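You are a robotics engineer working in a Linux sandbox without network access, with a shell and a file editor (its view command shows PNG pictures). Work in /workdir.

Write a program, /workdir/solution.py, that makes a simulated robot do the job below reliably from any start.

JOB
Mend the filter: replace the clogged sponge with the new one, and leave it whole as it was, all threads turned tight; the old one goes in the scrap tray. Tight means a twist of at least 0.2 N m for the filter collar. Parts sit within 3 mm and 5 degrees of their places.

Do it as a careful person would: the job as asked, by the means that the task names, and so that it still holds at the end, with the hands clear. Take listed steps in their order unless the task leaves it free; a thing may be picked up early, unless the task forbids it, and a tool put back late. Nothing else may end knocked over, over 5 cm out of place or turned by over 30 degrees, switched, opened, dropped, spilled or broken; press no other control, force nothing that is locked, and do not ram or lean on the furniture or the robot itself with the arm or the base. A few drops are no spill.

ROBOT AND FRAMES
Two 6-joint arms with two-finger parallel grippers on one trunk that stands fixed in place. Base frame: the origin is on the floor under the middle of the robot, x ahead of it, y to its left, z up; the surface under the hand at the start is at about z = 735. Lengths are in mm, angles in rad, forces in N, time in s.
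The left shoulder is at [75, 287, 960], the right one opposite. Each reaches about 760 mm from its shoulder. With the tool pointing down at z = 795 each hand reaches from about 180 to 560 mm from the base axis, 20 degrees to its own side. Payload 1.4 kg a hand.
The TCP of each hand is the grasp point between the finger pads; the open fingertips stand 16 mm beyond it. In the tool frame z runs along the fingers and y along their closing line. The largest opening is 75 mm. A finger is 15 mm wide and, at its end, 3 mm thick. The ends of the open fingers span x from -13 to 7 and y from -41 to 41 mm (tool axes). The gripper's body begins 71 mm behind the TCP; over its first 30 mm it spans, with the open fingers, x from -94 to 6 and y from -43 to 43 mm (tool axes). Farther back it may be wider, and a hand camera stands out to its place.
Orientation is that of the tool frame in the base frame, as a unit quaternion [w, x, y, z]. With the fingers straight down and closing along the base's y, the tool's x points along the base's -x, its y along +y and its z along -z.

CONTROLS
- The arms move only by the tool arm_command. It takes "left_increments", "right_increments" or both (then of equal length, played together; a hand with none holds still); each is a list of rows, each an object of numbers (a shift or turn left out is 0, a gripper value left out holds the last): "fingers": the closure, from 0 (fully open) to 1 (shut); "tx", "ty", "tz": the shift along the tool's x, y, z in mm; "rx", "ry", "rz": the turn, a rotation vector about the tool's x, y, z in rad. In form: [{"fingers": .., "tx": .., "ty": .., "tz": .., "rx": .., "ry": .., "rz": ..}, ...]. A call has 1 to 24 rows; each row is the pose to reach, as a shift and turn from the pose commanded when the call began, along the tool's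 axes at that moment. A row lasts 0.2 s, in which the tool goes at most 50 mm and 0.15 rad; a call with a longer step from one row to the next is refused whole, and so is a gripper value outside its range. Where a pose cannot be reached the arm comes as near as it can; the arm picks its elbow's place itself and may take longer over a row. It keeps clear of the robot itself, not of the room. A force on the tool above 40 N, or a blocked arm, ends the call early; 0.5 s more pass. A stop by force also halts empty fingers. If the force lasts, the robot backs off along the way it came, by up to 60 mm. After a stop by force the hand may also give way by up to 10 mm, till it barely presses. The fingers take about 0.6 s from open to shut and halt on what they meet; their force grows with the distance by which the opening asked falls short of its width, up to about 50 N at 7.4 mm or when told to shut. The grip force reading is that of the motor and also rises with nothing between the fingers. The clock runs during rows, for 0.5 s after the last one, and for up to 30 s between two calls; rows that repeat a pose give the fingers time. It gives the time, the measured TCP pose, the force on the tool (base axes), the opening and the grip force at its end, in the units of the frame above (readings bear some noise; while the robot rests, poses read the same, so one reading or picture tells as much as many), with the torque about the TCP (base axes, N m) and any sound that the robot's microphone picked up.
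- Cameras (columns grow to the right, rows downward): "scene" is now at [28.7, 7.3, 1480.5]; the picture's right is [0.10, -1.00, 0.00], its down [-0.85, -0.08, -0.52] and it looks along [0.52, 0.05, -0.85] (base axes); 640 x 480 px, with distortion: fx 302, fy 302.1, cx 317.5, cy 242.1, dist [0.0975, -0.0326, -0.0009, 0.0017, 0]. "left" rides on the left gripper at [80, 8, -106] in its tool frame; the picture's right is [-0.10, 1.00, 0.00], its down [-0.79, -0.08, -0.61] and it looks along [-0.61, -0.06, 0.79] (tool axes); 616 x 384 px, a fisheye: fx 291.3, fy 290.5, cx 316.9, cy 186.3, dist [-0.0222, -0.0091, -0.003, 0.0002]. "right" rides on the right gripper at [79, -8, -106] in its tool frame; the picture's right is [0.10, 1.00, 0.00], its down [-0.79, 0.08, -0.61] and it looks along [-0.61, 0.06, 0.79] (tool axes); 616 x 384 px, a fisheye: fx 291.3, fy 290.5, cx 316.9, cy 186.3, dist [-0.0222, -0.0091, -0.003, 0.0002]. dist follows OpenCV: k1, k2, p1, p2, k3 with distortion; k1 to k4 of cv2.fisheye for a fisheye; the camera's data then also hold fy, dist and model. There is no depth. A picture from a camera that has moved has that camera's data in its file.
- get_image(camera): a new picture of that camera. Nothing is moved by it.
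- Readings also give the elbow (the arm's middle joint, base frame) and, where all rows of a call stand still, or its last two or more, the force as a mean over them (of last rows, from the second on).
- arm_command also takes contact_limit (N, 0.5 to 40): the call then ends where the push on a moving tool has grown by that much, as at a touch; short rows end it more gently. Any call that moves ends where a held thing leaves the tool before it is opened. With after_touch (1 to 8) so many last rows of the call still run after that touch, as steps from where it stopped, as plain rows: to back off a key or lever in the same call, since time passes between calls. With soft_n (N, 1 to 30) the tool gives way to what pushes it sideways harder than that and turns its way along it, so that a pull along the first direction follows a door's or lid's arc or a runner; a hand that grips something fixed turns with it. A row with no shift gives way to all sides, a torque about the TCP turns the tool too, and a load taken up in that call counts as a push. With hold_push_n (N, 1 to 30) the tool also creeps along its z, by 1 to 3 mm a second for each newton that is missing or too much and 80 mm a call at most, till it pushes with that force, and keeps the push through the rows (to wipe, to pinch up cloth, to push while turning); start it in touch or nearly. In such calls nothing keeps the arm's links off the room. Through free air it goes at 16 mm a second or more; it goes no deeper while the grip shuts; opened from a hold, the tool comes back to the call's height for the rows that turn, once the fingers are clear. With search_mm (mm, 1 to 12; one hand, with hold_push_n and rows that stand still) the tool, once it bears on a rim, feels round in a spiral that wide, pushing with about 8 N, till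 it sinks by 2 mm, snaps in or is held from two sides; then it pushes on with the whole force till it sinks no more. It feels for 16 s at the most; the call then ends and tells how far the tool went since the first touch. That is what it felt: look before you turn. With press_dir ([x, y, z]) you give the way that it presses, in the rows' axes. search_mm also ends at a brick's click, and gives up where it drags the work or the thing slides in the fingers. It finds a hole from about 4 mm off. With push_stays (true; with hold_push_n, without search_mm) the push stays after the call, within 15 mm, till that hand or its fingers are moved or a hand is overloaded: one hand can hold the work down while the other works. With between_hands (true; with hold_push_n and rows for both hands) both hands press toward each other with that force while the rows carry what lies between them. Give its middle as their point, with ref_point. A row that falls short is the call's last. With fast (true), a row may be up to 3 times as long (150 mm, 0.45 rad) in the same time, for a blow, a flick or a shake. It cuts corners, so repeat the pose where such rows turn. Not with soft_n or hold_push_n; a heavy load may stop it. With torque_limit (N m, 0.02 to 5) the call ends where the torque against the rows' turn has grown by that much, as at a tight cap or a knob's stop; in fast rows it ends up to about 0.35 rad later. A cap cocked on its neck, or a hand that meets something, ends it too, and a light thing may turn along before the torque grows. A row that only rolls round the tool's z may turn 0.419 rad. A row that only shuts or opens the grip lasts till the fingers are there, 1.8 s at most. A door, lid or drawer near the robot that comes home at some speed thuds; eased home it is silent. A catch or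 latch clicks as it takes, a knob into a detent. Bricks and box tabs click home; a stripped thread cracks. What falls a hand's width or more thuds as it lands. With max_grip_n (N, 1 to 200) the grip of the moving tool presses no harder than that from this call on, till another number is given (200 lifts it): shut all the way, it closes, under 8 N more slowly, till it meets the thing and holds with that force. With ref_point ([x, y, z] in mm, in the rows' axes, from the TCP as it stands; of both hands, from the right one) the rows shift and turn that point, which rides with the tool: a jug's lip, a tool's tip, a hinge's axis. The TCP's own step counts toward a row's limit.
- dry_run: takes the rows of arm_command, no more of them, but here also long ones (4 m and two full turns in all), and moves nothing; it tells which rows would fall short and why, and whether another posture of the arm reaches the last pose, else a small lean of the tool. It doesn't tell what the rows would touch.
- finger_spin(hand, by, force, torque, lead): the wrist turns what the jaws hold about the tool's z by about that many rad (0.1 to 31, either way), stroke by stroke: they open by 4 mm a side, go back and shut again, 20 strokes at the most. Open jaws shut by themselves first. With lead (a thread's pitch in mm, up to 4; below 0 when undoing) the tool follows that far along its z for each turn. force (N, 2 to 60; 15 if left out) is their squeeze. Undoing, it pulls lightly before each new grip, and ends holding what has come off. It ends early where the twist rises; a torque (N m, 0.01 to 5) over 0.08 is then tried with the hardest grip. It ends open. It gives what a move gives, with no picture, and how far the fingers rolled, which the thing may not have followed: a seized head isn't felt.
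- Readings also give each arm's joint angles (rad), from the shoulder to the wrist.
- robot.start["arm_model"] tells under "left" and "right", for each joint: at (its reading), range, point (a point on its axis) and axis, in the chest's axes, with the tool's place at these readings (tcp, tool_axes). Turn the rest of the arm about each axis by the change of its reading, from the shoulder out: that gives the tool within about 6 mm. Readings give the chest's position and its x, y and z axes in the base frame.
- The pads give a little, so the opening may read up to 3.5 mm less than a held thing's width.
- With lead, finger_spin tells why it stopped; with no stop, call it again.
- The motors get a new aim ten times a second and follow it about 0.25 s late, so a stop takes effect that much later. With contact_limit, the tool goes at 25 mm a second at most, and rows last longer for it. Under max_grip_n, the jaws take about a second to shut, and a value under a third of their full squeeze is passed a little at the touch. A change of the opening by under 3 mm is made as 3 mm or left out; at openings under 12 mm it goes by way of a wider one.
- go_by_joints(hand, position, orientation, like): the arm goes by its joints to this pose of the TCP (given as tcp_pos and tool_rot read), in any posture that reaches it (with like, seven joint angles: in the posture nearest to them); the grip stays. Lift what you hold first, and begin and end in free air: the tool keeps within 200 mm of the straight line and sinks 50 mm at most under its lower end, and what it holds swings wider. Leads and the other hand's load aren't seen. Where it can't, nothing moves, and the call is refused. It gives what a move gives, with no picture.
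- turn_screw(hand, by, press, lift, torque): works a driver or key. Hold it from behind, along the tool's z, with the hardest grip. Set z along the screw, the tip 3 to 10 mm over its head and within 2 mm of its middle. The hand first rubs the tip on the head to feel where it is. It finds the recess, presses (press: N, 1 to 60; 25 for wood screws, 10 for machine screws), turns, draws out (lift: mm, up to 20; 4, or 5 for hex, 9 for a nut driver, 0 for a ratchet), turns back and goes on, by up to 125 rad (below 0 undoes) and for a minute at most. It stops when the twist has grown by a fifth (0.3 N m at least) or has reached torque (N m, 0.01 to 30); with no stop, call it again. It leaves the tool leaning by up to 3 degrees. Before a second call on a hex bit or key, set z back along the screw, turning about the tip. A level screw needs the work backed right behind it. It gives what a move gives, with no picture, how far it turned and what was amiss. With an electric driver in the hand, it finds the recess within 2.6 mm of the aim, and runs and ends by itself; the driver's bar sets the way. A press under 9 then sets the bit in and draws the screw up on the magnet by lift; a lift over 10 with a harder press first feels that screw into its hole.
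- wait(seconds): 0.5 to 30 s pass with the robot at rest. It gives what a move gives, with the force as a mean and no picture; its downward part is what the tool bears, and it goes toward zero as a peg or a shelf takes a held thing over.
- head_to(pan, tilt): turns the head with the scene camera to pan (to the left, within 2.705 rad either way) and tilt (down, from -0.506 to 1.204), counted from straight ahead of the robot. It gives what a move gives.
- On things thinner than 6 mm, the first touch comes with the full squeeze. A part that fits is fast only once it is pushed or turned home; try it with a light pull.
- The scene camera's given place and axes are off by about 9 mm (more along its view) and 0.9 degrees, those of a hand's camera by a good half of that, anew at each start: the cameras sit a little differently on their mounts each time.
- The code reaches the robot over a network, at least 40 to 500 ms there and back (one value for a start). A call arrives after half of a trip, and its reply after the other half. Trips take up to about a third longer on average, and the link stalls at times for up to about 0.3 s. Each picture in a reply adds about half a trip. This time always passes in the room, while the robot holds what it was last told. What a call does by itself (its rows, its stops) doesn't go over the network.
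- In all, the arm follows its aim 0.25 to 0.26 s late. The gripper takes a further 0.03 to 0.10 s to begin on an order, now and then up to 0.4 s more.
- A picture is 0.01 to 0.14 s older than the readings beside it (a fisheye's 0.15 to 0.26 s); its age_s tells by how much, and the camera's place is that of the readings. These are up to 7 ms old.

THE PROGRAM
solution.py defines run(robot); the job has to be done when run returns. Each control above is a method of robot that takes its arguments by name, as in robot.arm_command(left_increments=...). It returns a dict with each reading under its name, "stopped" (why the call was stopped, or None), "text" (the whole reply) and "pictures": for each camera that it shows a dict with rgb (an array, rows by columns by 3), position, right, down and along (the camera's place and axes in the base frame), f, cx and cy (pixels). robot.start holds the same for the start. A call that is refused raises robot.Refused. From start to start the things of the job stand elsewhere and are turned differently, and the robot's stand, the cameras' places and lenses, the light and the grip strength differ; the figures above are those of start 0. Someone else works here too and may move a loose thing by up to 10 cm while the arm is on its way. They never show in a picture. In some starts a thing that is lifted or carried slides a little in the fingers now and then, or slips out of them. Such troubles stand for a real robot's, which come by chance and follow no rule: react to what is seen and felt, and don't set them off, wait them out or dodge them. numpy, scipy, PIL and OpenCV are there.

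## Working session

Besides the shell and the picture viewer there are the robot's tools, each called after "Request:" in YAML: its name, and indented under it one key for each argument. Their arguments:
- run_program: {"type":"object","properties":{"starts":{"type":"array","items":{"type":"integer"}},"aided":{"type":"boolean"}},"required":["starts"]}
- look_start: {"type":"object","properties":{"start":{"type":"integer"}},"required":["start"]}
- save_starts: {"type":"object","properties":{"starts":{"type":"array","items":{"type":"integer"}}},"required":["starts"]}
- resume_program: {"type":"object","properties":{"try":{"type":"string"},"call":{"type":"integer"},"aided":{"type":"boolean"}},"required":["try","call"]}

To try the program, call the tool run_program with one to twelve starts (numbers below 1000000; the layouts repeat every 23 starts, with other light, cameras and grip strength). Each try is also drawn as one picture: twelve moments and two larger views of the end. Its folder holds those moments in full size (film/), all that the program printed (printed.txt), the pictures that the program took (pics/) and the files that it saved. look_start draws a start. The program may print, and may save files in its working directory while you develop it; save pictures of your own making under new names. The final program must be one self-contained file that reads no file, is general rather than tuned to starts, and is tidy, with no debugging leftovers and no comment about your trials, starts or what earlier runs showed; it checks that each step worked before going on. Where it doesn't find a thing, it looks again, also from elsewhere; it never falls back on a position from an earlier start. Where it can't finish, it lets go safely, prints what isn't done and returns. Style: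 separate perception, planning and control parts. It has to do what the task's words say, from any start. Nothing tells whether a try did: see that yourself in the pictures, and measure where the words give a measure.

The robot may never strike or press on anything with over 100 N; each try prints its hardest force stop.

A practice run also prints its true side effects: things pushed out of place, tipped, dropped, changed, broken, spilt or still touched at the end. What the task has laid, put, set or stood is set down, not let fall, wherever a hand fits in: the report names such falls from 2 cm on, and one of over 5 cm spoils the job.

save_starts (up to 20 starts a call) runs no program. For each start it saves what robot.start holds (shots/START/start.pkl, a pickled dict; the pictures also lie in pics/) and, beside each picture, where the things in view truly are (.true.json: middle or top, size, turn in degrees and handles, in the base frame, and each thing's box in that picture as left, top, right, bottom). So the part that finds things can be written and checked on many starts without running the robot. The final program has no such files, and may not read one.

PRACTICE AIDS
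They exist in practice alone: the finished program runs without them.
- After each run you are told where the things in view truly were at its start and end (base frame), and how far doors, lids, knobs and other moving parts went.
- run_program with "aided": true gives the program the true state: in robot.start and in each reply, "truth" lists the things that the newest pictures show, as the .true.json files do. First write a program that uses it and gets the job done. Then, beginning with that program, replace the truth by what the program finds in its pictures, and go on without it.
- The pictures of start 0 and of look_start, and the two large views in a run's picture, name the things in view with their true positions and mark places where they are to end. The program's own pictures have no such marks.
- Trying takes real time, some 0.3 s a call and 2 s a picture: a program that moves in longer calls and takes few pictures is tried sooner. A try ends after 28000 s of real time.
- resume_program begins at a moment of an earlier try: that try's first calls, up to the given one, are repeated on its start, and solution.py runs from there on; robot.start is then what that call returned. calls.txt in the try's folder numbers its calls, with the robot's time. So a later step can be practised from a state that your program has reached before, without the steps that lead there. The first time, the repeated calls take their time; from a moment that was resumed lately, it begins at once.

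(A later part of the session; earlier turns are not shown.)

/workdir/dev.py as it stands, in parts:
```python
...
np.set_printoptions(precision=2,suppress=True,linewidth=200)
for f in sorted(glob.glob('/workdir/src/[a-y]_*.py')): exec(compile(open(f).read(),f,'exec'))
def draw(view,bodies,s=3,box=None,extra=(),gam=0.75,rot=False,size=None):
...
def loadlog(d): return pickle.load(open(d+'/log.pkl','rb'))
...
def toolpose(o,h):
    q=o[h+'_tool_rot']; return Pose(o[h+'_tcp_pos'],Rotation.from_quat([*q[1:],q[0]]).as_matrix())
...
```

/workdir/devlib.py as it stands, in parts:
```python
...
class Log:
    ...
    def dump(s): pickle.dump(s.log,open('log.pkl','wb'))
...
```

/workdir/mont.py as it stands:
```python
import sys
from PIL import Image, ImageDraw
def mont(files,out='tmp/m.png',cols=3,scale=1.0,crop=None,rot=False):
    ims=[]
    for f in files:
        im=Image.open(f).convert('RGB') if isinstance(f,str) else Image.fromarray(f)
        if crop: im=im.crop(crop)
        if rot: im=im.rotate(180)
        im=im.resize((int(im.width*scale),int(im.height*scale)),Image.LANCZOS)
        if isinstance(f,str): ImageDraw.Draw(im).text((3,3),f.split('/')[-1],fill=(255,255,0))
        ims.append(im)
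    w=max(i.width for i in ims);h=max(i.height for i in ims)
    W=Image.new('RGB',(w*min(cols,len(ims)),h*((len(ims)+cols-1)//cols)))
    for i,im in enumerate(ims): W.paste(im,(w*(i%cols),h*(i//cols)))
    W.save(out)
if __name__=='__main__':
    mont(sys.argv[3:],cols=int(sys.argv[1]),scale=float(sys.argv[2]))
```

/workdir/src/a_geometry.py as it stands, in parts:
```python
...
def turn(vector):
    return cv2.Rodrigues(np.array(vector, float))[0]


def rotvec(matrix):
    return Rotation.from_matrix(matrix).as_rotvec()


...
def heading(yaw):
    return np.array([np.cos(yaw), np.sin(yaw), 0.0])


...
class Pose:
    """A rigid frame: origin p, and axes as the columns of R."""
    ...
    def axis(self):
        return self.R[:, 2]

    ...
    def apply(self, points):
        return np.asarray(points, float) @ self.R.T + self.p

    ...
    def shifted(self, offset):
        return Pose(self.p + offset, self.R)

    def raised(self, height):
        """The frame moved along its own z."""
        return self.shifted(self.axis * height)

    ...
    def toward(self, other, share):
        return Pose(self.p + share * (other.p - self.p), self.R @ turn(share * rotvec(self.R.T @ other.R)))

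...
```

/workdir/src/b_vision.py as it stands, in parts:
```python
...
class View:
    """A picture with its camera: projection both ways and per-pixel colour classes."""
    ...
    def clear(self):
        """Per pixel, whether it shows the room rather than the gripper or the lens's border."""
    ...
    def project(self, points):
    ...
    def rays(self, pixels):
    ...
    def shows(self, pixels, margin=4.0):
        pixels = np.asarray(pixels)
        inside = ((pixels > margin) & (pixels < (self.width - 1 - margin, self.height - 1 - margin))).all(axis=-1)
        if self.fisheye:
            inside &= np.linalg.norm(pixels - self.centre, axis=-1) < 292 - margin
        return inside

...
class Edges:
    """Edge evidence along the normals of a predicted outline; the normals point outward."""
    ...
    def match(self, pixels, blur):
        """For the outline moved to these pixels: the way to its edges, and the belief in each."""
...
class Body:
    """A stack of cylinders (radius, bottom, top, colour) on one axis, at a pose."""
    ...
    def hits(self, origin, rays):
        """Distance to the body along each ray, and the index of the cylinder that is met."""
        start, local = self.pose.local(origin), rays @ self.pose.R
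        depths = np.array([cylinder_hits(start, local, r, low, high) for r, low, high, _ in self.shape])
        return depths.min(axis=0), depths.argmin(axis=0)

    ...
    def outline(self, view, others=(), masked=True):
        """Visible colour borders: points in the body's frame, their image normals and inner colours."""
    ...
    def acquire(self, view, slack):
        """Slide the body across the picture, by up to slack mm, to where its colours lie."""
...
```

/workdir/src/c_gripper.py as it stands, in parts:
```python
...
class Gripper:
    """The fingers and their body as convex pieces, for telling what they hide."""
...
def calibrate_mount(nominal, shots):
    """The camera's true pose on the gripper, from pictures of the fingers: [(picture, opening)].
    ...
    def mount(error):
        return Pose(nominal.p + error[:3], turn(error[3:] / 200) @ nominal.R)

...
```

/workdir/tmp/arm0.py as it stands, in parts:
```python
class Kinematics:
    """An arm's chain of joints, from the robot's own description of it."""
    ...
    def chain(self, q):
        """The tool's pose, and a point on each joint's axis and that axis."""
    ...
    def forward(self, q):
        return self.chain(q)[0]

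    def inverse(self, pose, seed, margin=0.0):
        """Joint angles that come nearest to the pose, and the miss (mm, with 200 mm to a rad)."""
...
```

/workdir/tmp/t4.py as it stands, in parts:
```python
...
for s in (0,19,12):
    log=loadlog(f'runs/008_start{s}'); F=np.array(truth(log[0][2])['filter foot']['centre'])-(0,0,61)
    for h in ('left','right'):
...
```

```bash
cd /workdir; cat > tmp/t5.py <<'EOF'
from dev import *
exec(open('tmp/arm0.py').read())
from scipy.optimize import least_squares
D=pickle.load(open('tmp/kd.pkl','rb'))
def grav(K,q):
    T,P,A=K.chain(q)
    C=[((P[1]+P[2])/2,1.2,1),((P[2]+P[3])/2,0.9,2),((P[3]+P[4])/2,0.45,3),(P[5],0.4,4),(T.apply([-40,0,-90]),0.6,5)]
    return np.array([sum(np.dot(A[i],np.cross((c-P[i])/1000,[0,0,-9.81*m])) for c,m,j in C if j>=i) for i in range(6)])
for key,(m,L) in D.items():
    K=Kinematics(m,Pose([0,0,960])); h=key[1]
    for l in L:
        l['T']=Pose(*l['tool']); l['q']=K.inverse(l['T'],np.array(l['o'][h+'_joint angles'])[K.used])[0]; l['rel']=l['T'].inverse()*Pose(*l['pose']); l['g']=grav(K,l['q'])
    if key==(0,'left'): print(np.array([l['g'] for l in L])[[0,5,10,14]])
    def res(x,use):
        r=[]
        for l in L:
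            dq=x[:6]+('b' in use)*x[6:12]*l['sg']+('g' in use)*x[12:18]*l['g']+('s' in use)*x[24:30]*np.tanh(l['g']/0.1)
            W=K.forward(l['q']+dq/1000)*Pose(x[18:21]*('m' in use),turn(('m' in use)*x[21:24]/1000))*l['rel']
            r.append(np.r_[W.apply([0,0,100])-l['F']-(0,0,100),W.axis[:2]*150])
        return np.r_[np.ravel(r),x/([50]*6+[10]*6+[10]*6+[1]*3+[5]*3+[10]*6)]
    print(key)
    for use in ('','b','g','m','bg','bgm','bgms'):
        z=least_squares(res,np.zeros(30),args=(use,)); r=z.fun[:-30].reshape(-1,5)
        print(f'  {use:5}',r.std(0).round(1),z.x[:6].round(),*[f"{c}{z.x[a:a+6].round(0 if c!='m' else 1)}" for c,a in (('b',6),('g',12),('m',18),('s',24)) if c in use and (len(use)>2)])
EOF
time ./py tmp/t5.py
```

```text
[[ 0.    6.23  4.99  0.3   0.02 -0.  ]
 [ 0.    6.61  5.34  0.64 -0.03  0.01]
 [ 0.    5.42  4.68  0.62 -0.01 -0.  ]
 [ 0.    3.45  4.49  0.84  0.08 -0.01]]
(0, 'left')
        [1.6 2.2 2.8 1.8 1.4] [-29.  18. -22.  74. -10. -26.]
  b     [1.3 2.  2.5 1.9 1.4] [-30.  20. -24.  75. -10. -25.]
  g     [1.4 2.1 1.6 2.3 1.6] [-30.  33. -20.  72. -11. -27.]
  m     [1.6 1.4 2.8 1.8 1.2] [-32.  22. -29.  76. -15. -22.]
  bg    [1.2 1.9 1.6 2.3 1.6] [-30.  33. -19.  73. -11. -27.]
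  bgm   [0.9 1.1 1.3 2.3 1.4] [-33.  43. -26.  80. -15. -24.] b[-3.  0. -0.  0. -1. -1.] g[-0. -2. -3.  7. -3.  0.] m[ 3.2  0.3  0.6 -1.5 -7.8 -0.1]
  bgms  [1.  1.  1.3 2.3 1.4] [-33.  42. -27.  77. -14. -23.] b[-2.  0. -0.  0. -0. -1.] g[ 0. -2. -2.  7. -1.  0.] m[ 2.9  0.3  0.5 -1.1 -9.5 -0.1] s[-0.  2. -1.  3. -6.  1.]
(0, 'right')
        [0.6 1.  2.  1.2 1.1] [ -5. -20.  25.  12.  16.  32.]
  b     [0.6 0.9 1.9 1.2 1.1] [ -5. -20.  25.  12.  17.  34.]
  g     [0.7 1.2 1.6 1.2 1.1] [ -5. -27.  38.  11.  16.  32.]
  m     [0.7 0.9 1.4 1.1 0.6] [ -7. -12.  13.  21.  15.  34.]
  bg    [0.8 1.  1.6 1.2 1.1] [ -5. -26.  42.  13.  16.  33.]
  bgm   [0.7 0.9 1.2 1.1 0.6] [ -7. -20.  32.  21.  14.  34.] b[-1.  1.  0. -0. -1. -2.] g[-0.  1. -3.  2.  0.  0.] m[  1.8   0.1   0.5  -0.6 -11.5   0.3]
  bgms  [0.7 0.9 1.2 1.1 0.6] [ -7. -19.  31.  20.  14.  34.] b[-1.  1.  0. -0. -1. -2.] g[ 0.  1. -3.  2. -0.  0.] m[  1.8   0.    0.5  -0.5 -11.2   0.3] s[ 0. -1.  1.  1.  1.  0.]
(19, 'left')
        [1.  1.1 3.5 1.3 1.4] [  3. -60.  63. -38.  -5.  14.]
  b     [1.  1.1 3.5 1.4 1.3] [  4. -61.  64. -40.  -5.  13.]
  g     [1.1 1.1 1.4 1.  1.1] [  6. -96.  98. -42.  -2.  17.]
  m     [1.  0.8 2.8 1.4 1.2] [  3. -40.  44. -31.  -5.  14.]
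  bg    [0.9 1.1 1.4 1.  1.1] [  6. -95.  94. -42.  -1.  17.]
  bgm   [0.9 1.  1.2 1.  0.8] [  4. -83.  87. -37.  -4.  17.] b[-0.  1. -0. -0. -1.  3.] g[ 0.  4. -6.  6.  7.  0.] m[ 1.8  0.2 -1.2  0.2 -7.  -0.4]
  bgms  [0.6 0.7 1.2 0.9 1. ] [  5. -82.  88. -38.  -5.  17.] b[-0.  1. -0. -0. -1.  2.] g[ 0.  4. -7.  7.  1.  0.] m[ 2.3  0.4 -1.1 -1.2 -3.7 -0.6] s[-0. -3.  4. -2. 11.  1.]
(19, 'right')
        [1.1 1.5 2.2 1.7 0.9] [ -1. -11.  16.  18.  12. -25.]
  b     [1.  1.4 2.1 1.7 0.9] [ -1. -11.  15.  19.  12. -25.]
  g     [1.2 1.5 1.8 1.8 0.9] [ -2. -14.  22.  17.  12. -25.]
  m     [1.1 1.1 2.  1.6 0.9] [ -4.  -2.   7.  20.  11. -28.]
  bg    [1.  1.4 1.6 1.9 0.9] [ -1. -16.  29.  17.  12. -25.]
  bgm   [1.  1.  1.2 1.8 1. ] [ -4. -11.  26.  19.  13. -28.] b[-1. -1. -0. -1. -1.  2.] g[ 0.  1. -4. 11. -4.  1.] m[ 2.   0.5 -0.1 -3.9 -3.1 -0.8]
  bgms  [1.  1.  1.2 1.8 1. ] [ -4.  -9.  25.  20.  14. -28.] b[-1. -1. -0. -2. -1.  2.] g[ 0.  1. -5. 10. -1.  1.] m[ 1.6  0.7 -0.2 -4.5 -5.2 -1. ] s[-0. -0.  1.  1. -6.  7.]
(12, 'left')
        [1.5 1.9 1.8 1.8 1.6] [-24.  -7.   4.  51.   5.  35.]
  b     [1.2 1.7 1.7 1.8 1.7] [-24.  -6.   3.  52.   5.  36.]
  g     [1.5 1.7 1.4 2.  1.7] [-23.  -7.  13.  48.   6.  35.]
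  m     [1.4 1.3 1.7 1.8 1.4] [-26.   3.  -6.  55.   2.  37.]
  bg    [1.2 1.6 1.5 1.9 1.8] [-24.  -8.   8.  48.   6.  36.]
  bgm   [1.  1.1 1.2 1.9 1.6] [-27.   4.  -0.  54.   2.  37.] b[-2. -0. -1.  0. -0. -3.] g[-0.  0. -2.  9. -1.  0.] m[ 2.6  0.3 -0.4 -0.5 -7.6 -0.6]
  bgms  [1.  1.1 1.2 1.9 1.6] [-27.   4.  -1.  52.   3.  37.] b[-2. -0. -1.  0. -0. -4.] g[ 0.  0. -2.  9. -0.  0.] m[ 2.6  0.2 -0.4 -0.4 -8.  -0.6] s[ 0.  0. -0.  3. -1.  0.]
(12, 'right')
        [1.2 1.2 2.2 1.5 1.2] [ 12. -19.  14.  18.  47. -40.]
  b     [1.  1.2 2.2 1.5 1.2] [ 12. -19.  13.  19.  47. -39.]
  g     [1.  1.3 1.5 1.7 1.3] [ 11. -13.  12.  16.  47. -41.]
  m     [1.  1.  1.9 1.3 1.1] [ 14.  -7.   0.  26.  49. -36.]
  bg    [1.  1.2 1.5 1.7 1.4] [ 12. -12.   8.  16.  47. -40.]
  bgm   [0.9 0.9 1.1 1.6 1.3] [ 15.  -3.   1.  25.  51. -35.] b[-1. -0.  0. -0. -0. -2.] g[-0. -1. -1.  7. -1.  0.] m[ 2.2 -1.   0.4 -4.8 -8.2  0.7]
  bgms  [0.9 0.9 1.1 1.6 1.2] [ 15.  -3.   1.  23.  51. -35.] b[-1. -0.  0.  0. -0. -2.] g[ 0. -1. -1.  7. -0.  0.] m[ 2.1 -1.   0.4 -4.9 -8.6  0.7] s[-0. -0.  0.  2. -1.  0.]
real	0m28.335s
user	0m27.706s
sys	0m0.081s
```

```bash
cd /workdir; cat > shapefit.py <<'EOF'
from dev import *
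def shapefit(items,SH,fixed=(),iters=4):
    """items: (view,pose). params: (cyl,0:r 1:low 2:high)"""
    SH=[list(s) for s in SH]; n=len(SH)
    for it in range(iters):
        H=np.zeros((3*n,3*n)); g=np.zeros(3*n); qs=[]
        for k,(v,pose) in enumerate(items):
            b=Body(SH,pose).fit(v,3,0.03); items[k]=(v,b.pose); qs.append(b.quality)
            P,N,C=b.outline(v); W=b.pose.apply(P); px=v.project(W); m,w=Edges(v,px,N,C,5).match(px,1.2)
            pull=np.column_stack([((v.project(W+.1*e)-px)*N).sum(1)/.1 for e in np.eye(3)])
            Jp=np.hstack([pull,np.cross(W-b.pose.p,pull)@b.pose.R[:,:2]]); L=pull@b.pose.R
            r=np.hypot(P[:,0],P[:,1]); Js=np.zeros((len(P),3*n))
            for i,(R,lo,hi,c) in enumerate(SH):
                on=(abs(r-R)<1e-3)&(C==c)&(P[:,2]>lo-1e-3)&(P[:,2]<hi+1e-3)
                Js[:,3*i]=on*(L[:,:2]*P[:,:2]).sum(1)/r
                Js[:,3*i+1]=on*(abs(P[:,2]-lo)<1e-6)*L[:,2]; Js[:,3*i+2]=on*(abs(P[:,2]-hi)<1e-6)*L[:,2]
            A=Jp.T*w@Jp+1e-4*np.eye(5); B=Jp.T*w@Js
            H+=Js.T*w@Js-B.T@np.linalg.solve(A,B); g+=Js.T*w@m-B.T@np.linalg.solve(A,Jp.T*w@m)
        reg=np.full(3*n,5.0)
        for i,j in fixed: reg[3*i+j]=1e8
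        d=np.linalg.solve(H+np.diag(reg),g).reshape(n,3)
        for s,x in zip(SH,d): s[:3]=np.array(s[:3])+1.3*x
        print(round(np.mean(qs),3),[tuple(round(float(x),1) for x in s[:3]) for s in SH])
    return [tuple(s) for s in SH]
EOF
cat > tmp/t6.py <<'EOF'
from shapefit import *
D=pickle.load(open('tmp/kd.pkl','rb'))
items=[(View(l['p'],Pose(*l['tool'])*Pose(*l['M']),Gripper(Pose(*l['tool']),75)),Pose(*l['pose'])) for m,L in D.values() for l in L[::2]]
SH=[(55,0,13,'dark'),(31,13,40,'dark'),(29,40,90,'brown'),(22,90,106,'green'),(15.5,108,128,'pale'),(11,128,193,'pale')]
SH=shapefit(items,SH,fixed=[(0,1),(5,2)],iters=6)
# colour stats
S={}
for v,pose in items:
    b=Body(SH,pose); g=np.stack(np.meshgrid(np.arange(0,616,2),np.arange(0,384,2)),-1); d,i=b.hits(v.pose.p,v.rays(g.reshape(-1,2)))
    lab=np.where(np.isfinite(d),i,-1).reshape(g.shape[:2]); 
    for k in range(len(SH)):
        m=cv2.erode(((lab==k)&v.clear()[::2,::2]).astype('u1'),np.ones((3,3)))>0
        S.setdefault(k,[]).append(v.tone[::2,::2][m])
    m=cv2.erode((~v.clear()[::2,::2]&v.shows(g,5)).astype('u1'),np.ones((5,5)))>0; S.setdefault('grip',[]).append(v.tone[::2,::2][m][::10])
for k,x in S.items():
    x=np.vstack(x); print(k,*np.percentile(x,[2,16,50,84,98],axis=0).T)
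mont([draw(v,[Body(SH,p)],size=600,rot=True) for v,p in (items[13],items[14],items[33])])
EOF
time ./py tmp/t6.py
```

```text
0.755 [(54.6, 0.0, 10.9), (30.5, 13.0, 39.9), (29.0, 39.9, 90.1), (21.9, 89.3, 104.8), (15.4, 108.7, 125.7), (11.3, 128.0, 193.0)]
0.775 [(54.3, 0.0, 10.6), (30.3, 13.0, 39.9), (28.8, 39.6, 89.4), (21.7, 88.6, 103.9), (15.4, 108.1, 124.2), (11.2, 127.5, 193.0)]
0.779 [(54.2, 0.0, 10.6), (30.2, 13.0, 39.9), (28.8, 39.5, 89.2), (21.7, 88.4, 103.6), (15.4, 107.9, 123.9), (11.2, 127.3, 193.0)]
0.779 [(54.2, 0.0, 10.6), (30.2, 13.0, 39.9), (28.8, 39.5, 89.2), (21.7, 88.3, 103.5), (15.5, 107.8, 123.8), (11.2, 127.4, 193.0)]
0.779 [(54.2, 0.0, 10.6), (30.2, 13.0, 39.9), (28.8, 39.5, 89.1), (21.7, 88.2, 103.5), (15.5, 107.8, 123.8), (11.2, 127.5, 193.0)]
0.778 [(54.2, 0.0, 10.6), (30.2, 13.0, 39.9), (28.8, 39.5, 89.1), (21.7, 88.2, 103.5), (15.5, 107.8, 123.7), (11.2, 127.5, 193.0)]
0 [-0.    0.02  0.04  0.07  0.15] [-0.23 -0.07 -0.04 -0.03 -0.  ] [-1.55 -1.18 -1.   -0.8  -0.61]
1 [0.05 0.09 0.12 0.15 0.19] [-0.36 -0.3  -0.24 -0.19 -0.09] [-1.57 -1.25 -0.91 -0.6  -0.36]
2 [0.13 0.17 0.19 0.22 0.25] [-0.48 -0.43 -0.4  -0.37 -0.34] [-1.15 -1.   -0.84 -0.65 -0.46]
3 [-0.84 -0.77 -0.71 -0.59 -0.35] [-0.54 -0.51 -0.48 -0.44 -0.33] [-0.84 -0.63 -0.45 -0.23 -0.  ]
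4 [-0.06 -0.04 -0.03 -0.01  0.02] [-0.1  -0.08 -0.06 -0.04 -0.03] [-0.44 -0.28 -0.09  0.16  0.33]
5 [-0.09 -0.07 -0.06 -0.04 -0.01] [-0.12 -0.09 -0.07 -0.05  0.  ] [-0.94 -0.1   0.15  0.41  0.5 ]
grip [-0.01  0.01  0.03  0.09  0.58] [-0.32 -0.09 -0.03 -0.01  0.01] [-1.64 -1.18 -0.84 -0.48  0.37]
real	0m14.490s
user	0m13.444s
sys	0m0.786s
```

```bash
cd /workdir; cat > tmp/t7.py <<'EOF'
from dev import *
exec(open('tmp/arm0.py').read())
from scipy.optimize import least_squares
D=pickle.load(open('tmp/kd.pkl','rb'))
SH=[(54.2,0,10.6,'dark'),(30.2,10.6,39.5,'dark'),(28.8,39.5,89.1,'brown'),(21.7,88.4,103.5,'green'),(15.5,107.8,123.7,'pale'),(11.2,123.7,193,'pale')]
def grav(K,q):
    T,P,A=K.chain(q)
    C=[((P[1]+P[2])/2,1.2,1),((P[2]+P[3])/2,0.9,2),((P[3]+P[4])/2,0.45,3),(P[5],0.4,4),(T.apply([-40,0,-90]),0.6,5)]
    return np.array([sum(np.dot(A[i],np.cross((c-P[i])/1000,[0,0,-9.81*m])) for c,m,j in C if j>=i) for i in range(6)])
A=[]
for key,(m,L) in D.items():
    K=Kinematics(m,Pose([0,0,960])); h=key[1]
    for l in L:
        T=Pose(*l['tool']); M=Pose(*l['M']); v=View(l['p'],T*M,Gripper(T,75)); b=Body(SH,Pose(*l['pose'])).fit(v,5,0.04)
        q=K.inverse(T,np.array(l['o'][h+'_joint angles'])[K.used])[0]
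        A.append((list(D).index(key),K,q,M,v.pose.inverse()*b.pose,l['F'],l['sg'],grav(K,q),K.chain(q)))
def res(x,use):
    r=[];c=x[72:]
    for i,K,q,M,rel,F,sg,g,ch in A:
        y=x[12*i:12*i+12]
        dq=y[:6]+('b' in use)*c[:6]*sg+('g' in use)*c[6:12]*g+('s' in use)*c[12:18]*np.tanh(g/0.1)
        mm=('m' in use)*c[18:24]+('i' in use)*y[6:]
        W=K.forward(q+dq/1000)*Pose(mm[:3],turn(mm[3:]/1000))*M
        r.append(np.r_[W.apply(rel.apply([0,0,100])*(1+c[24]/100*('k' in use)))-F-(0,0,100),(W.R@rel.axis)[:2]*150])
    return np.r_[np.ravel(r),x/(([50]*6+[1]*3+[5]*3)*6+[10]*18+[3]*3+[10]*3+[3])]
from scipy.optimize._numdiff import approx_derivative
for use in ('','k','bk','bgk','bgkm','bgkms','bgkmsi'):
    x=np.zeros(97)
    for it in range(2):
        J=approx_derivative(lambda x:res(x,use),x,method='2-point',abs_step=1e-2); x=x-np.linalg.solve(J.T@J,J.T@res(x,use))
    r=res(x,use)[:-97].reshape(-1,5); c=x[72:]
    print(f'{use:6}',r.std(0).round(2),*[f"{k}{c[a:a+6].round(1)}" for k,a in (('b',0),('g',6),('s',12),('m',18),('k',24)) if k in use])
print(x[:72].reshape(6,12).round(1))
EOF
time ./py tmp/t7.py
```

```text
       [2.2  1.68 1.89 1.44 1.03]
k      [2.14 1.73 1.81 1.44 1.02] k[-0.7]
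bk     [2.09 1.69 1.8  1.43 1.02] b[-1.2  0.5 -0.1 -0.3 -0.5 -0.5] k[-0.7]
bgk    [2.1  1.66 1.77 1.44 1.01] b[-1.2  0.2 -0.1 -0.4 -0.5 -0.6] g[0.  0.2 0.1 5.7 2.3 0.8] k[-0.5]
bgkm   [2.05 1.61 1.71 1.39 0.95] b[-1.3  0.2 -0.  -0.5 -0.5 -0.4] g[  0.    0.4   1.4   8.9 -19.8  -0.3] m[-0.1 -0.1  2.2 -1.3 -6.8 -2.2] k[-1.2]
bgkms  [2.06 1.57 1.71 1.38 0.94] b[-1.2  0.3  0.  -0.5 -0.4 -0.3] g[ 0.   0.4  2.3  8.1 -2.4 -0.4] s[ 0.   3.9 -6.   8.  -8.7 -3.8] m[-0.7 -0.1  2.5 -1.2 -9.2 -2.3] k[-1.4]
bgkmsi [2.   1.43 1.63 1.39 0.92] b[-1.3  0.4 -0.1 -0.4 -0.5 -0. ] g[ 0.   0.5  1.9  8.5 -1.9 -0.1] s[ 0.   3.6 -5.6  7.9 -8.8 -0.7] m[-0.7 -0.   2.7 -1.3 -8.8 -2.5] k[-1.4]
[[-29.6  37.1 -46.4  63.8 -12.3 -14.4   1.1  -0.5   1.5  -4.9  -0.6   0.7]
 [ -6.5   8.  -18.   20.2  14.9  39.4  -1.1   0.2  -0.    0.7  -1.2   0.2]
 [  4.2 -14.9   6.2 -26.5  -3.3  11.8   0.1   0.4  -1.8   5.3  -2.2  -0.6]
 [ -5.   20.6 -27.8  21.6   8.9 -26.2  -0.9   0.3  -0.2   0.3   6.8  -0.6]
 [-25.2  20.1 -25.9  44.9   3.3  44.4   1.2  -0.6   0.4  -2.7  -4.4   0.2]
 [  9.6  18.7 -28.3  20.8  44.6 -35.1  -0.6   0.1   0.5   0.9  -0.5  -0.5]]
real	0m25.701s
user	0m25.060s
sys	0m0.106s
```

```bash
cd /workdir; cat > tmp/t8.py <<'EOF'
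from dev import *
log=loadlog('runs/008_start0')
for n,k,o in log[3:7]: print(n,[x for x in o.keys()][:30], o.get('left_tcp_pos'))
exec(open('tmp/arm0.py').read())
log=loadlog('runs/005_start0'); st=log[0][2]; K=Kinematics(st['arm_model']['left'],Pose(st['chest position']))
# stiffness: joint torque (from the force reading) against lag
T=toolpose(st,'left'); X=[];Y=[]
for d in ('runs/005_start0','runs/004_start0','runs/006_start0'):
  T=toolpose(st,'left')
  for n,k,o in loadlog(d)[1:]:
    if n=='arm_command' and 'left_increments' in k:
        r=k['left_increments'][-1]; T=T*Pose([r.get(a,0) for a in ('tx','ty','tz')],turn([r.get(a,0) for a in ('rx','ry','rz')]))
        q=K.inverse(toolpose(o,'left'),np.array(o['left_joint angles'])[K.used])[0]; qc,e=K.inverse(T,q)
        t,P,A=K.chain(q); tau=np.cross(A,(t.p-P)/1000)@o['left_wrist_force']+A@o['left_ft_torque']
        X.append(qc-q);Y.append(tau)
X=np.array(X);Y=np.array(Y)
for i in range(6):
    c=np.polyfit(X[:,i],Y[:,i],1); print(i,c,np.std(Y[:,i]-np.polyval(c,X[:,i])),X[:,i].std(),np.corrcoef(X[:,i],Y[:,i])[0,1])
EOF
./py tmp/t8.py
```

```text
arm_command ['stopped', 'text', 'time', 'left_tcp_pos', 'left_tool_rot', 'left_wrist_force', 'left_ft_torque', 'left_grip_width', 'left_grasp_force', 'left_joint angles', 'left_elbow', 'right_tcp_pos', 'right_tool_rot', 'right_wrist_force', 'right_ft_torque', 'right_grip_width', 'right_grasp_force', 'right_joint angles', 'right_elbow', "left joints allow a turn about the tool's z of", 'chest position', 'chest axes', 'head pan, tilt', 'truth', 'pictures'] [322.5, 147.0, 999.8]
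arm_command ['stopped', 'text', 'time', 'left_tcp_pos', 'left_tool_rot', 'left_wrist_force', 'left_ft_torque', 'left_grip_width', 'left_grasp_force', 'left_joint angles', 'left_elbow', 'right_tcp_pos', 'right_tool_rot', 'right_wrist_force', 'right_ft_torque', 'right_grip_width', 'right_grasp_force', 'right_joint angles', 'right_elbow', "left joints allow a turn about the tool's z of", 'chest position', 'chest axes', 'head pan, tilt', 'truth', 'pictures'] [326.2, 97.2, 997.3]
get_image ['stopped', 'text', 'taken', 'truth', 'pictures'] None
arm_command ['stopped', 'text', 'time', 'left_tcp_pos', 'left_tool_rot', 'left_wrist_force', 'left_ft_torque', 'left_grip_width', 'left_grasp_force', 'left_joint angles', 'left_elbow', 'right_tcp_pos', 'right_tool_rot', 'right_wrist_force', 'right_ft_torque', 'right_grip_width', 'right_grasp_force', 'right_joint angles', 'right_elbow', "left joints allow a turn about the tool's z of", 'chest position', 'chest axes', 'head pan, tilt', 'truth', 'pictures'] [371.8, 88.1, 1004.4]
0 [-26.56   0.02] 0.2034377472399376 0.005370230519105446 -0.574070452230252
1 [15.89  0.27] 0.8373553792913314 0.01693376070996002 0.30600089303461436
2 [-90.74  -0.22] 0.6364790172546007 0.016183002877208908 -0.9175195552646811
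3 [49.11  0.1 ] 0.8226865646444783 0.013738074582792982 0.6340894207878417
4 [ 3.8  -0.01] 0.12255487801200075 0.009969014226656341 0.29550509785572326
5 [-8.19 -0.  ] 0.055798490945775464 0.00851661819666009 -0.7807847420931254
```

```bash
cd /workdir; { cat <<'EOF'


# =============================================================================
# Control: the arms
# =============================================================================

EOF
cat tmp/arm0.py; cat <<'EOF'


class Link:
    """The robot's controls, keeping the newest readings."""

    def __init__(self, robot):
        self.robot = robot
        self.readings = dict(robot.start)
        self.arms = []

    def call(self, control, **arguments):
        reply = getattr(self.robot, control)(**arguments)
        self.readings.update(reply)
        if "time" in reply:
            for arm in self.arms:
                arm.read()
        return reply

    def picture(self, camera):
        return self.call("get_image", camera=camera)["pictures"][camera]


# How far each joint's command has to lead before friction lets it follow (rad).
DEAD_BAND = np.array([0.008, 0.021, 0.022, 0.022, 0.016, 0.014])
ROW_SHIFT, ROW_TURN, MAX_ROWS = 45.0, 0.14, 24


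class Arm:
    """One arm: calibrated poses, and moves that make up for its joints' friction."""

    def __init__(self, link, name):
        start = link.robot.start
        self.link, self.name = link, name
        self.side = 1 if name == "left" else -1
        chest = Pose(start["chest position"], np.array(start["chest axes"]).T)
        self.kinematics = Kinematics(start["arm_model"][name], chest)
        self.offset = np.zeros(6)  # true joint angles minus read ones
        self.lead = np.zeros(6)  # commanded joint angles minus read ones
        self.q = None
        self.read()
        picture = start["pictures"][name]
        camera = Pose(picture["position"], np.column_stack([picture["right"], picture["down"], picture["along"]]))
        self.mount = self.tool.inverse() * Pose(camera.p, Rotation.from_matrix(camera.R).as_matrix())
        self.sightings = []
        link.arms.append(self)

    # --- state ---

    def read(self):
        readings = self.link.readings
        w, x, y, z = readings[f"{self.name}_tool_rot"]
        tool = Pose(readings[f"{self.name}_tcp_pos"], Rotation.from_quat([x, y, z, w]).as_matrix())
        q = self.kinematics.inverse(tool, np.array(readings[f"{self.name}_joint angles"])[self.kinematics.used], -0.1)[0]
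        if self.q is not None:
            self.lead = self.lead - (q - self.q)
        self.q = q
        self.opening = float(readings[f"{self.name}_grip_width"])
        self.force = np.array(readings[f"{self.name}_wrist_force"])
        self.torque = np.array(readings[f"{self.name}_ft_torque"])

    @property
    def tool(self):
        return self.kinematics.forward(self.q + self.offset)

    def solve(self, pose, seed=None):
        """Read joint angles that put the tool at this pose, and by how much they miss it."""
        q, miss = self.kinematics.inverse(pose, (self.q if seed is None else seed) + self.offset, -0.1)
        return q - self.offset, miss

    def view(self):
        tool = self.tool
        return View(self.link.picture(self.name), tool * self.mount, Gripper(tool, self.opening))

    def calibrate(self, pose, lean_error, height_error):
        """Refine the joint offsets from a thing that was just seen at pose and stands upright on the board.

        Returns its pose as the refined arm sees it.
        """
        in_tool = self.tool.inverse() * pose
        self.sightings.append((self.q, in_tool, np.array([lean_error, lean_error, height_error])))
        self.sightings = self.sightings[-30:]

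        def misfit(offset):
            rows = [offset / 0.035]
            for age, (q, seen, error) in enumerate(reversed(self.sightings)):
                placed = self.kinematics.forward(q + offset) * seen
                rows.append(np.r_[placed.axis[:2], placed.p[2] - BOARD_Z] / error / (1 + 0.15 * age))
            return np.concatenate(rows)

        for _ in range(2):
            here = misfit(self.offset)
            jacobian = np.column_stack([(misfit(self.offset + 1e-4 * e) - here) / 1e-4 for e in np.eye(6)])
            weighted = jacobian.T / (1 + (here / 3) ** 2)
            self.offset = self.offset - np.linalg.solve(weighted @ jacobian, weighted @ here)
        return self.tool * in_tool

    # --- motion ---

    def _rows(self, commands, fingers):
        """Commanded joint angles as the rows of one call."""
        origin = self.kinematics.forward(self.q + self.lead).inverse()
        rows = []
        for command in commands:
            step = origin * self.kinematics.forward(command)
            row = dict(zip(("tx", "ty", "tz", "rx", "ry", "rz"), map(float, np.r_[step.p, rotvec(step.R)])))
            rows.append(row if fingers is None else {**row, "fingers": float(fingers)})
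        return rows

    def play(self, commands, fingers=None, **options):
        """Command these joint angles in turn. Returns why the arm stopped early, or None."""
        spaced, last = [], self.q + self.lead
        for command in commands:
            shift, angle = self.kinematics.forward(last).gap(self.kinematics.forward(command))
            count = int(1.1 * max(shift / ROW_SHIFT, angle / ROW_TURN)) + 1
            spaced += [last + (command - last) * (i + 1) / count for i in range(count)]
            last = command
        for first in range(0, len(spaced), MAX_ROWS):
            part = spaced[first:first + MAX_ROWS]
            reply = self.link.call("arm_command", **{f"{self.name}_increments": self._rows(part, fingers)}, **options)
            if reply["stopped"]:
                self.lead = np.zeros(6)
                return reply["stopped"]
            self.lead = part[-1] - self.q
        return None

    def follow(self, path, fingers=None, hold=2, **options):
        """Run along these joint angles through free air, leading each joint by its dead band."""
        path = np.vstack([self.q, path])
        lead, commands = np.clip(self.lead, -DEAD_BAND, DEAD_BAND), []
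        for i in range(1, len(path)):
            ahead = path[min(i + 1, len(path) - 1)] - path[max(i - 2, 0)]
            moving = np.abs(ahead) > 0.15 * DEAD_BAND
            lead = np.where(moving, np.sign(ahead) * DEAD_BAND, lead)
            commands.append(path[i] + lead)
        stopped = self.play(commands + [commands[-1]] * hold + [path[-1] + 0.3 * lead], fingers, **options)
        if not stopped:
            slid = np.abs(self.q - path[max(0, len(path) - 5)]) > 0.7 * DEAD_BAND
            self.lead = np.where(slid & moving, 0.3 * lead, np.clip(self.lead, -DEAD_BAND, DEAD_BAND))
        return stopped

    def line(self, pose, pace=25.0, start=None):
        """Joint angles along the straight line to a pose, pace mm to a row."""
        q = self.q if start is None else start
        origin = self.kinematics.forward(q + self.offset)
        shift, angle = origin.gap(pose)
        count = int(max(shift, 250 * angle) / pace) + 1
        path = []
        for i in range(count):
            q = self.solve(origin.toward(pose, (i + 1) / count), q)[0]
            path.append(q)
        return path

    def move(self, pose, pace=25.0, fingers=None, **options):
        return self.follow(self.line(pose, pace), fingers, **options)

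    def _downward(self, q):
        """The sense of each joint for a short way down on which sideways shifts cancel."""
        tool, points, axes = self.kinematics.chain(q + self.offset)
        motion = np.cross(axes, tool.p - points)
        return np.array([1, 1, 1, -1, -np.sign(np.dot(motion[0], motion[4])) or 1, 1])

    def settle(self, pose, tolerance=1.2, tries=3, fingers=None):
        """Come down on a pose from a little above, all joints sliding, till the readings agree with it."""
        for _ in range(tries):
            goal = self.solve(pose)[0]
            band = DEAD_BAND * self._downward(goal)
            stopped = self.play([goal + share * band for share in (-2.4, -2.4, -1.0, 0.1, 1, 1, 1, 0.3)], fingers)
            if stopped:
                return stopped
            self.lead = 0.3 * band
            shift, angle = self.tool.gap(pose)
            if shift < tolerance and angle < 0.012 * tolerance:
                break
        return None

    def set_fingers(self, opening, squeeze=None, rows=2):
        options = {} if squeeze is None else {"max_grip_n": squeeze}
        self.play([self.q + self.lead] * rows, np.clip(1 - opening / FULL_OPENING, 0, 1), **options)
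EOF
} > src/e_arm.py
cat > src/d_parts.py <<'EOF'


# =============================================================================
# Perception: the things of the job
# =============================================================================

BOARD_Z = 744.0

# Shapes as stacks of (radius, bottom, top, colour), from each part's own underside.
FOOT = [(54.6, 0, 10.7, "dark"), (30.4, 10.7, 40, "dark")]
OLD_SPONGE = [(29, 0, 50, "brown")]
NEW_SPONGE = [(29, 0, 50, "blue")]
COLLAR = [(21.9, -0.7, 14.4, "green")]
TUBE = [(15.6, 0.5, 16.6, "pale"), (11.3, 16.6, 86, "pale")]
SPONGE_SEAT, COLLAR_SEAT, TUBE_SEAT = 40.0, 90.0, 108.0


def lifted(shape, height):
    return [(radius, low + height, high + height, colour) for radius, low, high, colour in shape]


def tool_frame(position, yaw, tilt=0.0, tilt_yaw=None):
    """The tool pointing down with its body toward yaw, its fingers then swung by tilt toward tilt_yaw."""
    upright = turn(UP * yaw) @ np.diag([-1.0, 1.0, -1.0])
    return Pose(position, turn(heading((yaw if tilt_yaw is None else tilt_yaw) - np.pi / 2) * tilt) @ upright)
EOF
cat > expbase.py <<'EOF'
import glob,pickle,sys
for f in sorted(glob.glob('/workdir/src/[a-y]_*.py')): exec(compile(open(f).read(),f,'exec'))
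np.set_printoptions(precision=1,suppress=True,linewidth=220)
DBG=open('dbg.txt','w'); LOG=[]; OV=[0]
def say(*a): print(f'[{len(LOG)-1}]',*a,file=DBG,flush=True)
_call=Link.call
def call(self,control,**k):
    o=_call(self,control,**k); LOG.append((control,k,o))
    if o['stopped']: say('STOPPED',control,o['stopped'])
    extra=[l for l in o['text'].split('\n') if not l.startswith(('left_','right_','time','chest','head pan','taken','left joints','right joints'))]
    if extra: say('TEXT',extra)
    return o
Link.call=call
def tr(L,names=('filter foot','lift tube','filter collar','clogged sponge','new sponge')):
    return ' '.join(f"{t['name'].split()[t['name'][0] in 'fl']}{[int(x) for x in t['centre']]}y{t['yaw']:.0f}t{t['tilt']}" for t in L.readings.get('truth',[]) if t['name'] in names)
def rep(a,tag=''):
    say(tag,a.name,a.tool.p,'lead',1000*a.lead,'F',a.force,'T',(100*a.torque).round(),'w',a.opening,a.link.readings[a.name+'_grasp_force'])
def overlay(view,bodies,tag=''):
    from PIL import Image,ImageDraw
    im=Image.fromarray((255*(view.rgb/255)**0.75).astype('uint8')).resize((view.width*2,view.height*2),Image.BICUBIC); d=ImageDraw.Draw(im)
    for b,c in zip(bodies,['red','yellow','cyan','magenta']*3):
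        for u,v in (view.project(b.pose.apply(b.outline(view,[o for o in bodies if o is not b])[0]))+.5)*2: d.rectangle([u-.5,v-.5,u+.5,v+.5],fill=c)
    if view.fisheye: im=im.rotate(180)
    im.save(f'ov_{len(LOG)-1:03d}{tag}.jpg',quality=90)
def wrap_run(main):
    def run(robot):
        LOG.append(('start',{},robot.start))
        try: main(Link(robot))
        finally: pickle.dump(LOG,open('log.pkl','wb'))
    return run
WHOLE=FOOT+lifted(OLD_SPONGE,40)+lifted(COLLAR,90)+lifted(TUBE,108)
def look(a,shape,pose,slack=50,cal=True):
    v=a.view(); b=Body(shape,pose)
    if slack>12: b.acquire(v,slack).fit(v,15,0.07)
    b.fit(v,5,0.04); overlay(v,[b])
    was=b.pose
    if cal: b.pose=a.calibrate(b.pose,0.008,1.5)
    say('look',a.name,was.p,np.degrees(was.axis[:2]),'->',b.pose.p,np.degrees(b.pose.axis[:2]),'q%.2f'%b.quality,b.count,'off',1000*a.offset,tr(a.link,('filter foot',)))
    return b.pose
def mountcal(a):
    a.mount,q=calibrate_mount(a.mount,[(a.link.robot.start['pictures'][a.name],75),(a.link.picture(a.name),75)]); say('mount',a.mount.p,q)
def azim(a,p): d=p-a.kinematics.shoulder; return np.arctan2(d[1],d[0])
EOF
cat > solution.py <<'EOF'
exec(open('/workdir/expbase.py').read())
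def main(L):
    l=Arm(L,'left'); r=Arm(L,'right')
    F=np.array([t for t in L.robot.start['truth'] if t['name']=='filter foot'][0]['centre'])-(0,0,61)
    al,ar=azim(l,F),azim(r,F)
    l.move(tool_frame(F-heading(al)*170+UP*250,al,0.15),35); mountcal(l)
    r.move(tool_frame(F-heading(ar)*220+UP*250,ar,0.15),35); mountcal(r)
    Fr=look(r,WHOLE,Pose(F))
    ah=ar-0.25
    def hp(d,z): 
        T=tool_frame(Fr.p-heading(ah)*d+UP*z,ah+np.pi/2,0.8,ah); return T.raised(-16).shifted(T.R[:,0]*1)
    r.move(hp(120,130)); Fr=look(r,WHOLE,Fr)
    r.move(hp(60,60),fingers=1); Fr=look(r,WHOLE,Fr,20)
    r.settle(hp(43,22)); rep(r,str(hp(43,22).p)); Fr=look(r,WHOLE,Fr,10)
    r.settle(hp(43,18)); rep(r,str(hp(43,18).p))
    for z in (10,0,-10,-20,-30,-40):
        q=r.solve(hp(43,z))[0]; r.play([q+DEAD_BAND*r._downward(q)*(0,1,1,1,0,0)]*3); rep(r,f'z{z}')
        if r.force[2]>25: break
    Fr=look(r,WHOLE,Fr,10,False)
    Fl=look(l,WHOLE,Pose(F))
    l.move(tool_frame(Fl.p+UP*235-heading(al)*20,al,0.25)); Fl=look(l,WHOLE,Fl,20)
    g=lambda z: tool_frame(Fl.p+UP*z,al,0.25)
    l.move(g(200)); l.settle(g(165)); rep(l,str(g(165).p)); Fl=look(l,WHOLE,Fl,10)
    l.settle(g(165)); rep(l,str(g(165).p))
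    l.set_fingers(0,40); rep(l,'grip')
    for z in range(175,270,8):
        q=l.solve(g(z))[0]; l.play([q]*2); rep(l,f'z{z}'); rep(r); say(tr(L,('filter foot','lift tube')))
        if l.tool.p[2]>744+190: break
    L.picture('left');L.picture('right');L.picture('scene'); say(tr(L))
run=wrap_run(main)
EOF
```

```text
(no output)
```

Request:
run_program:
  starts: [0]
  aided: true

```text
start 0: the program ran to its end; ended at 61 s after 45 calls; force stops 0; side effects: airlift foot is still touched; airlift tube is still touched; picture: runs/009_start0/film.png
truly, at the start (base frame, mm): filter foot middle [433.0, 51.0, 805.0], turned -52.0 degrees; new sponge middle [517.0, -157.0, 769.0], turned 90.0 degrees; filter collar middle [433.0, 51.0, 842.0], turned -52.0 degrees; lift tube middle [433.0, 51.0, 895.0], turned -52.0 degrees; clogged sponge middle [433.0, 51.0, 809.0], turned -52.0 degrees; airlift scrap top [553.0, 227.0, 748.0], turned -90.0 degrees; scrap tray middle [553.0, 227.0, 755.0], turned -90.0 degrees; filter work board middle [601.0, 47.0, 739.0], turned -90.0 degrees
truly, at the end (base frame, mm): filter foot middle [475.0, 84.0, 827.0], turned -57.0 degrees; new sponge middle [517.0, -157.0, 769.0], turned 90.0 degrees; filter collar middle [474.0, 81.0, 864.0], turned -57.0 degrees; lift tube middle [473.0, 78.0, 917.0], turned -57.0 degrees; clogged sponge middle [474.0, 83.0, 831.0], turned -57.0 degrees; airlift scrap top [553.0, 227.0, 748.0], turned -90.0 degrees; filter work board middle [601.0, 47.0, 739.0], turned -90.0 degrees; scrap tray middle [553.0, 227.0, 755.0], turned -90.0 degrees; filter leaflet middle [760.0, 45.0, 877.0], turned -90.0 degrees; gift box work board middle [645.0, 170.0, 429.0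], turned -90.0 degrees
```

```bash
cd /workdir; cat $(ls -d runs/* | tail -1)/dbg.txt
```

```text
[2] mount [  83.7    5.8 -108.3] 0.8431314619293011
[4] mount [ 76.8  -6.9 -97.8] 0.8271788848068979
[5] look right [430.6  69.3 746.9] [-0.4 -1.4] -> [426.6  58.6 743.8] [-0.1 -0.1] q0.80 218 off [ 0.  -3.4 -0.8 23.  12.1 -1.8] foot[433, 51, 805]y-52t0
[7] look right [431.4  57.  749.7] [-0.9  0.9] -> [429.5  59.1 746.1] [-0.1  0. ] q0.79 330 off [-0.1  6.1 -6.7 22.8  5.3 23.7] foot[433, 51, 805]y-52t0
[9] look right [430.5  56.7 746.1] [-0.1  0.2] -> [431.4  58.9 744.4] [-0.1  0.1] q0.76 454 off [ -0.   16.8 -16.2  21.    4.4  25.8] foot[433, 51, 805]y-52t0
[12] [384.3  31.6 777.6] right [379.   31.1 770.3] lead [ 2.4  6.3  6.6 -6.6  4.8  4.2] F [-0.3 -3.   0.6] T [ 0. -2.  8.] w 0.0 38.3
[13] look right [432.3  63.2 744.6] [-0.  -0.1] -> [432.4  63.8 744.3] [-0.  -0.1] q0.70 440 off [ -0.   18.7 -18.2  21.2   3.7  23.9] foot[437, 55, 805]y-54t0
[16] [385.2  36.5 773.5] right [385.4  36.5 774. ] lead [ 2.4  6.3  6.6 -6.6  4.8  4.2] F [-0.6 -2.8  1.5] T [ 6. -2.  4.] w 0.0 38.4
[17] z10 right [386.4  37.6 770.7] lead [ -0.7  32.7  18.4 -16.7  -5.1   0.3] F [-1.7 -1.4  7.2] T [-5. 13.  4.] w 0.0 38.8
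[18] z0 right [390.4  39.3 769.7] lead [ -0.2  45.6  12.5   9.8 -21.1   1. ] F [-3.3 -3.   8.5] T [-5. 13.  1.] w 0.0 38.1
[19] z-10 right [394.9  42.4 768.6] lead [ -0.7  53.4   9.6  42.9 -37.5   8.2] F [-5.1 -3.8 11.1] T [-4.  3.  2.] w 0.0 38.7
[20] z-20 right [399.7  46.  767.8] lead [ -1.2  61.4  14.7  61.7 -54.1  16. ] F [-4.6 -5.4 12.4] T [-6.  8.  0.] w 0.0 38.0
[21] z-30 right [404.3  49.4 766.8] lead [ -1.4  68.6  17.5  86.2 -70.1  20.9] F [-5.  -6.  13.6] T [-8.  4. -1.] w 0.0 38.4
[22] z-40 right [408.   53.2 766. ] lead [ -2.4  77.4  17.5 113.1 -81.4  26.6] F [-4.7 -4.8 14.5] T [-6.  3.  1.] w 0.0 38.2
[23] look right [451.5  70.9 740.2] [-4.6 -4.6] -> [451.5  70.9 740.2] [-4.6 -4.6] q0.34 473 off [ -0.   18.7 -18.2  21.2   3.7  23.9] foot[464, 70, 805]y-56t0
[24] look left [486.8  49.4 757.3] [-4.1  2. ] -> [457.6  66.4 743.6] [-0.6  0.1] q0.73 206 off [-0.7 -1.1  2.6 67.4 -6.   1.1] foot[464, 70, 805]y-56t0
[26] look left [454.8  62.5 745. ] [-0.9  0.6] -> [451.7  64.  744.3] [-0.3  0.3] q0.74 246 off [ -0.    9.1 -13.   83.9  -6.8  -3.9] foot[465, 70, 805]y-56t0
[29] [451.7  64.  909.3] left [451.6  64.5 908.7] lead [ 2.4  6.3  6.6 -6.6  4.8  4.2] F [-3.2  2.  -0.7] T [-1.  2. -4.] w 75.0 0.1
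[30] look left [450.1  62.6 744.1] [-0.2  0.2] -> [449.4  63.1 744.1] [-0.2  0.1] q0.69 319 off [  0.    8.8 -12.7  85.7  -6.2  -3.1] foot[465, 71, 805]y-56t0
[32] [449.4  63.1 909.1] left [449.8  63.1 908.8] lead [ 2.4  6.3  6.6 -6.6  4.8  4.2] F [-1.8  1.1  0.1] T [ 5. -3. -2.] w 75.0 0.0
[33] grip left [449.9  63.  908.8] lead [ 1.6  5.1  8.6 -7.9  2.6  3.8] F [-1.4  1.4  1. ] T [-3.  7. -6.] w 20.0 37.8
[34] z175 left [449.7  63.6 909.3] lead [ -0.   -0.1 -38.6  39.5  -4.1  -4.1] F [-7.7  5.1 -7.1] T [-28. -34.   1.] w 20.0 37.7
[34]  right [409.1  53.6 766. ] lead [ -2.2  73.2  22.6 115.7 -86.4  25.9] F [-4.  -3.2 13.2] T [-4. -5. -4.] w 0.0 38.4
[34] foot[465, 71, 805]y-57t0 tube[466, 71, 895]y-56t0
[35] z183 left [449.6  63.8 910. ] lead [  0.2 -15.9 -40.4  42.4  -4.1  -2.6] F [-10.1   6.5 -10.1] T [-24. -38.   2.] w 20.0 36.9
[35]  right [409.1  53.9 766. ] lead [ -3.1  71.4  23.2 118.9 -88.4  26.7] F [-3.1 -4.1 13.1] T [ -5.  -5. -14.] w 0.0 38.6
[35] foot[466, 71, 805]y-57t0 tube[466, 71, 895]y-57t0
[36] z191 left [449.3  64.  910.8] lead [  1.1 -31.7 -41.7  43.4  -1.8  -2.5] F [ -9.6   5.9 -13.2] T [-21. -46.   5.] w 20.0 37.5
[36]  right [409.2  54.  766.1] lead [ -3.1  71.5  23.8 118.3 -88.3  26.8] F [-3.2 -3.4 11.9] T [-9. -7. -9.] w 0.0 37.8
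[36] foot[466, 71, 805]y-57t0 tube[466, 71, 895]y-57t0
[37] z199 left [448.7  64.5 911.3] lead [  0.8 -40.5 -56.   53.6  -2.6  -1.4] F [ -9.7   5.1 -15.4] T [-13. -47.   4.] w 20.0 36.9
[37]  right [409.8  54.5 766.1] lead [ -1.7  70.4  24.5 121.2 -84.5  28.7] F [-3.  -2.5 11.8] T [-7. -7. -8.] w 0.0 38.5
[37] foot[466, 71, 805]y-57t0 tube[466, 71, 895]y-57t0
[38] z207 left [449.   66.3 913.6] lead [  1.5 -51.1 -60.5  53.7 -11.3  -2.5] F [-10.5   6.1 -17.9] T [ -6. -58.   5.] w 20.0 37.6
[38]  right [409.9  57.8 767.4] lead [ -2.7  70.   26.6 131.  -75.5  28.8] F [-2.  -1.6 11.4] T [-5. -9. -7.] w 0.0 38.9
[38] foot[466, 75, 807]y-57t1 tube[466, 73, 897]y-57t1
[39] z215 left [450.7  67.7 918.8] lead [  2.  -57.9 -60.   53.2 -21.4   1.2] F [-11.2   7.2 -18.6] T [ -2. -65.   5.] w 20.0 37.6
[39]  right [411.8  61.1 771.5] lead [ -2.9  70.9  31.2 145.8 -75.6  28.2] F [-1.4 -1.7 12.4] T [-5. -9. -8.] w 0.0 38.8
[39] foot[468, 77, 812]y-57t2 tube[468, 74, 902]y-57t2
[40] z223 left [452.2  68.6 924. ] lead [  0.9 -65.7 -58.   51.7 -34.2   1.7] F [-10.8   8.1 -20.8] T [  1. -72.   4.] w 20.0 37.9
[40]  right [413.8  63.9 775.3] lead [ -2.4  70.5  33.3 165.9 -74.7  33.3] F [-3.3 -1.7 12.6] T [-3. -8. -4.] w 0.0 38.9
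[40] foot[470, 80, 817]y-56t3 tube[469, 76, 907]y-56t3
[41] z231 left [453.9  69.8 929. ] lead [  1.5 -71.3 -60.9  53.8 -42.4   5.2] F [-11.5   6.7 -21.5] T [  8. -76.   5.] w 20.0 37.5
[41]  right [415.5  66.8 779.1] lead [ -2.8  70.   36.8 183.4 -75.7  37. ] F [-2.1 -1.6 12.1] T [-1. -5.  1.] w 0.0 38.5
[41] foot[472, 82, 822]y-56t3 tube[471, 77, 911]y-56t3
[42] z239 left [455.6  70.1 934.3] lead [  1.5 -78.4 -59.4  53.6 -48.8   7.8] F [-11.5   8.8 -22.7] T [ 10. -82.   2.] w 20.0 38.2
[42]  right [417.8  68.2 783.2] lead [ -2.4  69.6  39.5 200.6 -81.9  42.5] F [-1.8 -3.5 13.4] T [ 1. -7.  2.] w 0.0 38.7
[42] foot[475, 84, 827]y-57t4 tube[473, 78, 916]y-57t4
[45] foot[475, 84, 827]y-57t4 new[517, -157, 769]y90t0 collar[474, 81, 864]y-57t4 tube[473, 78, 917]y-57t4 clogged[474, 83, 831]y-57t4
```

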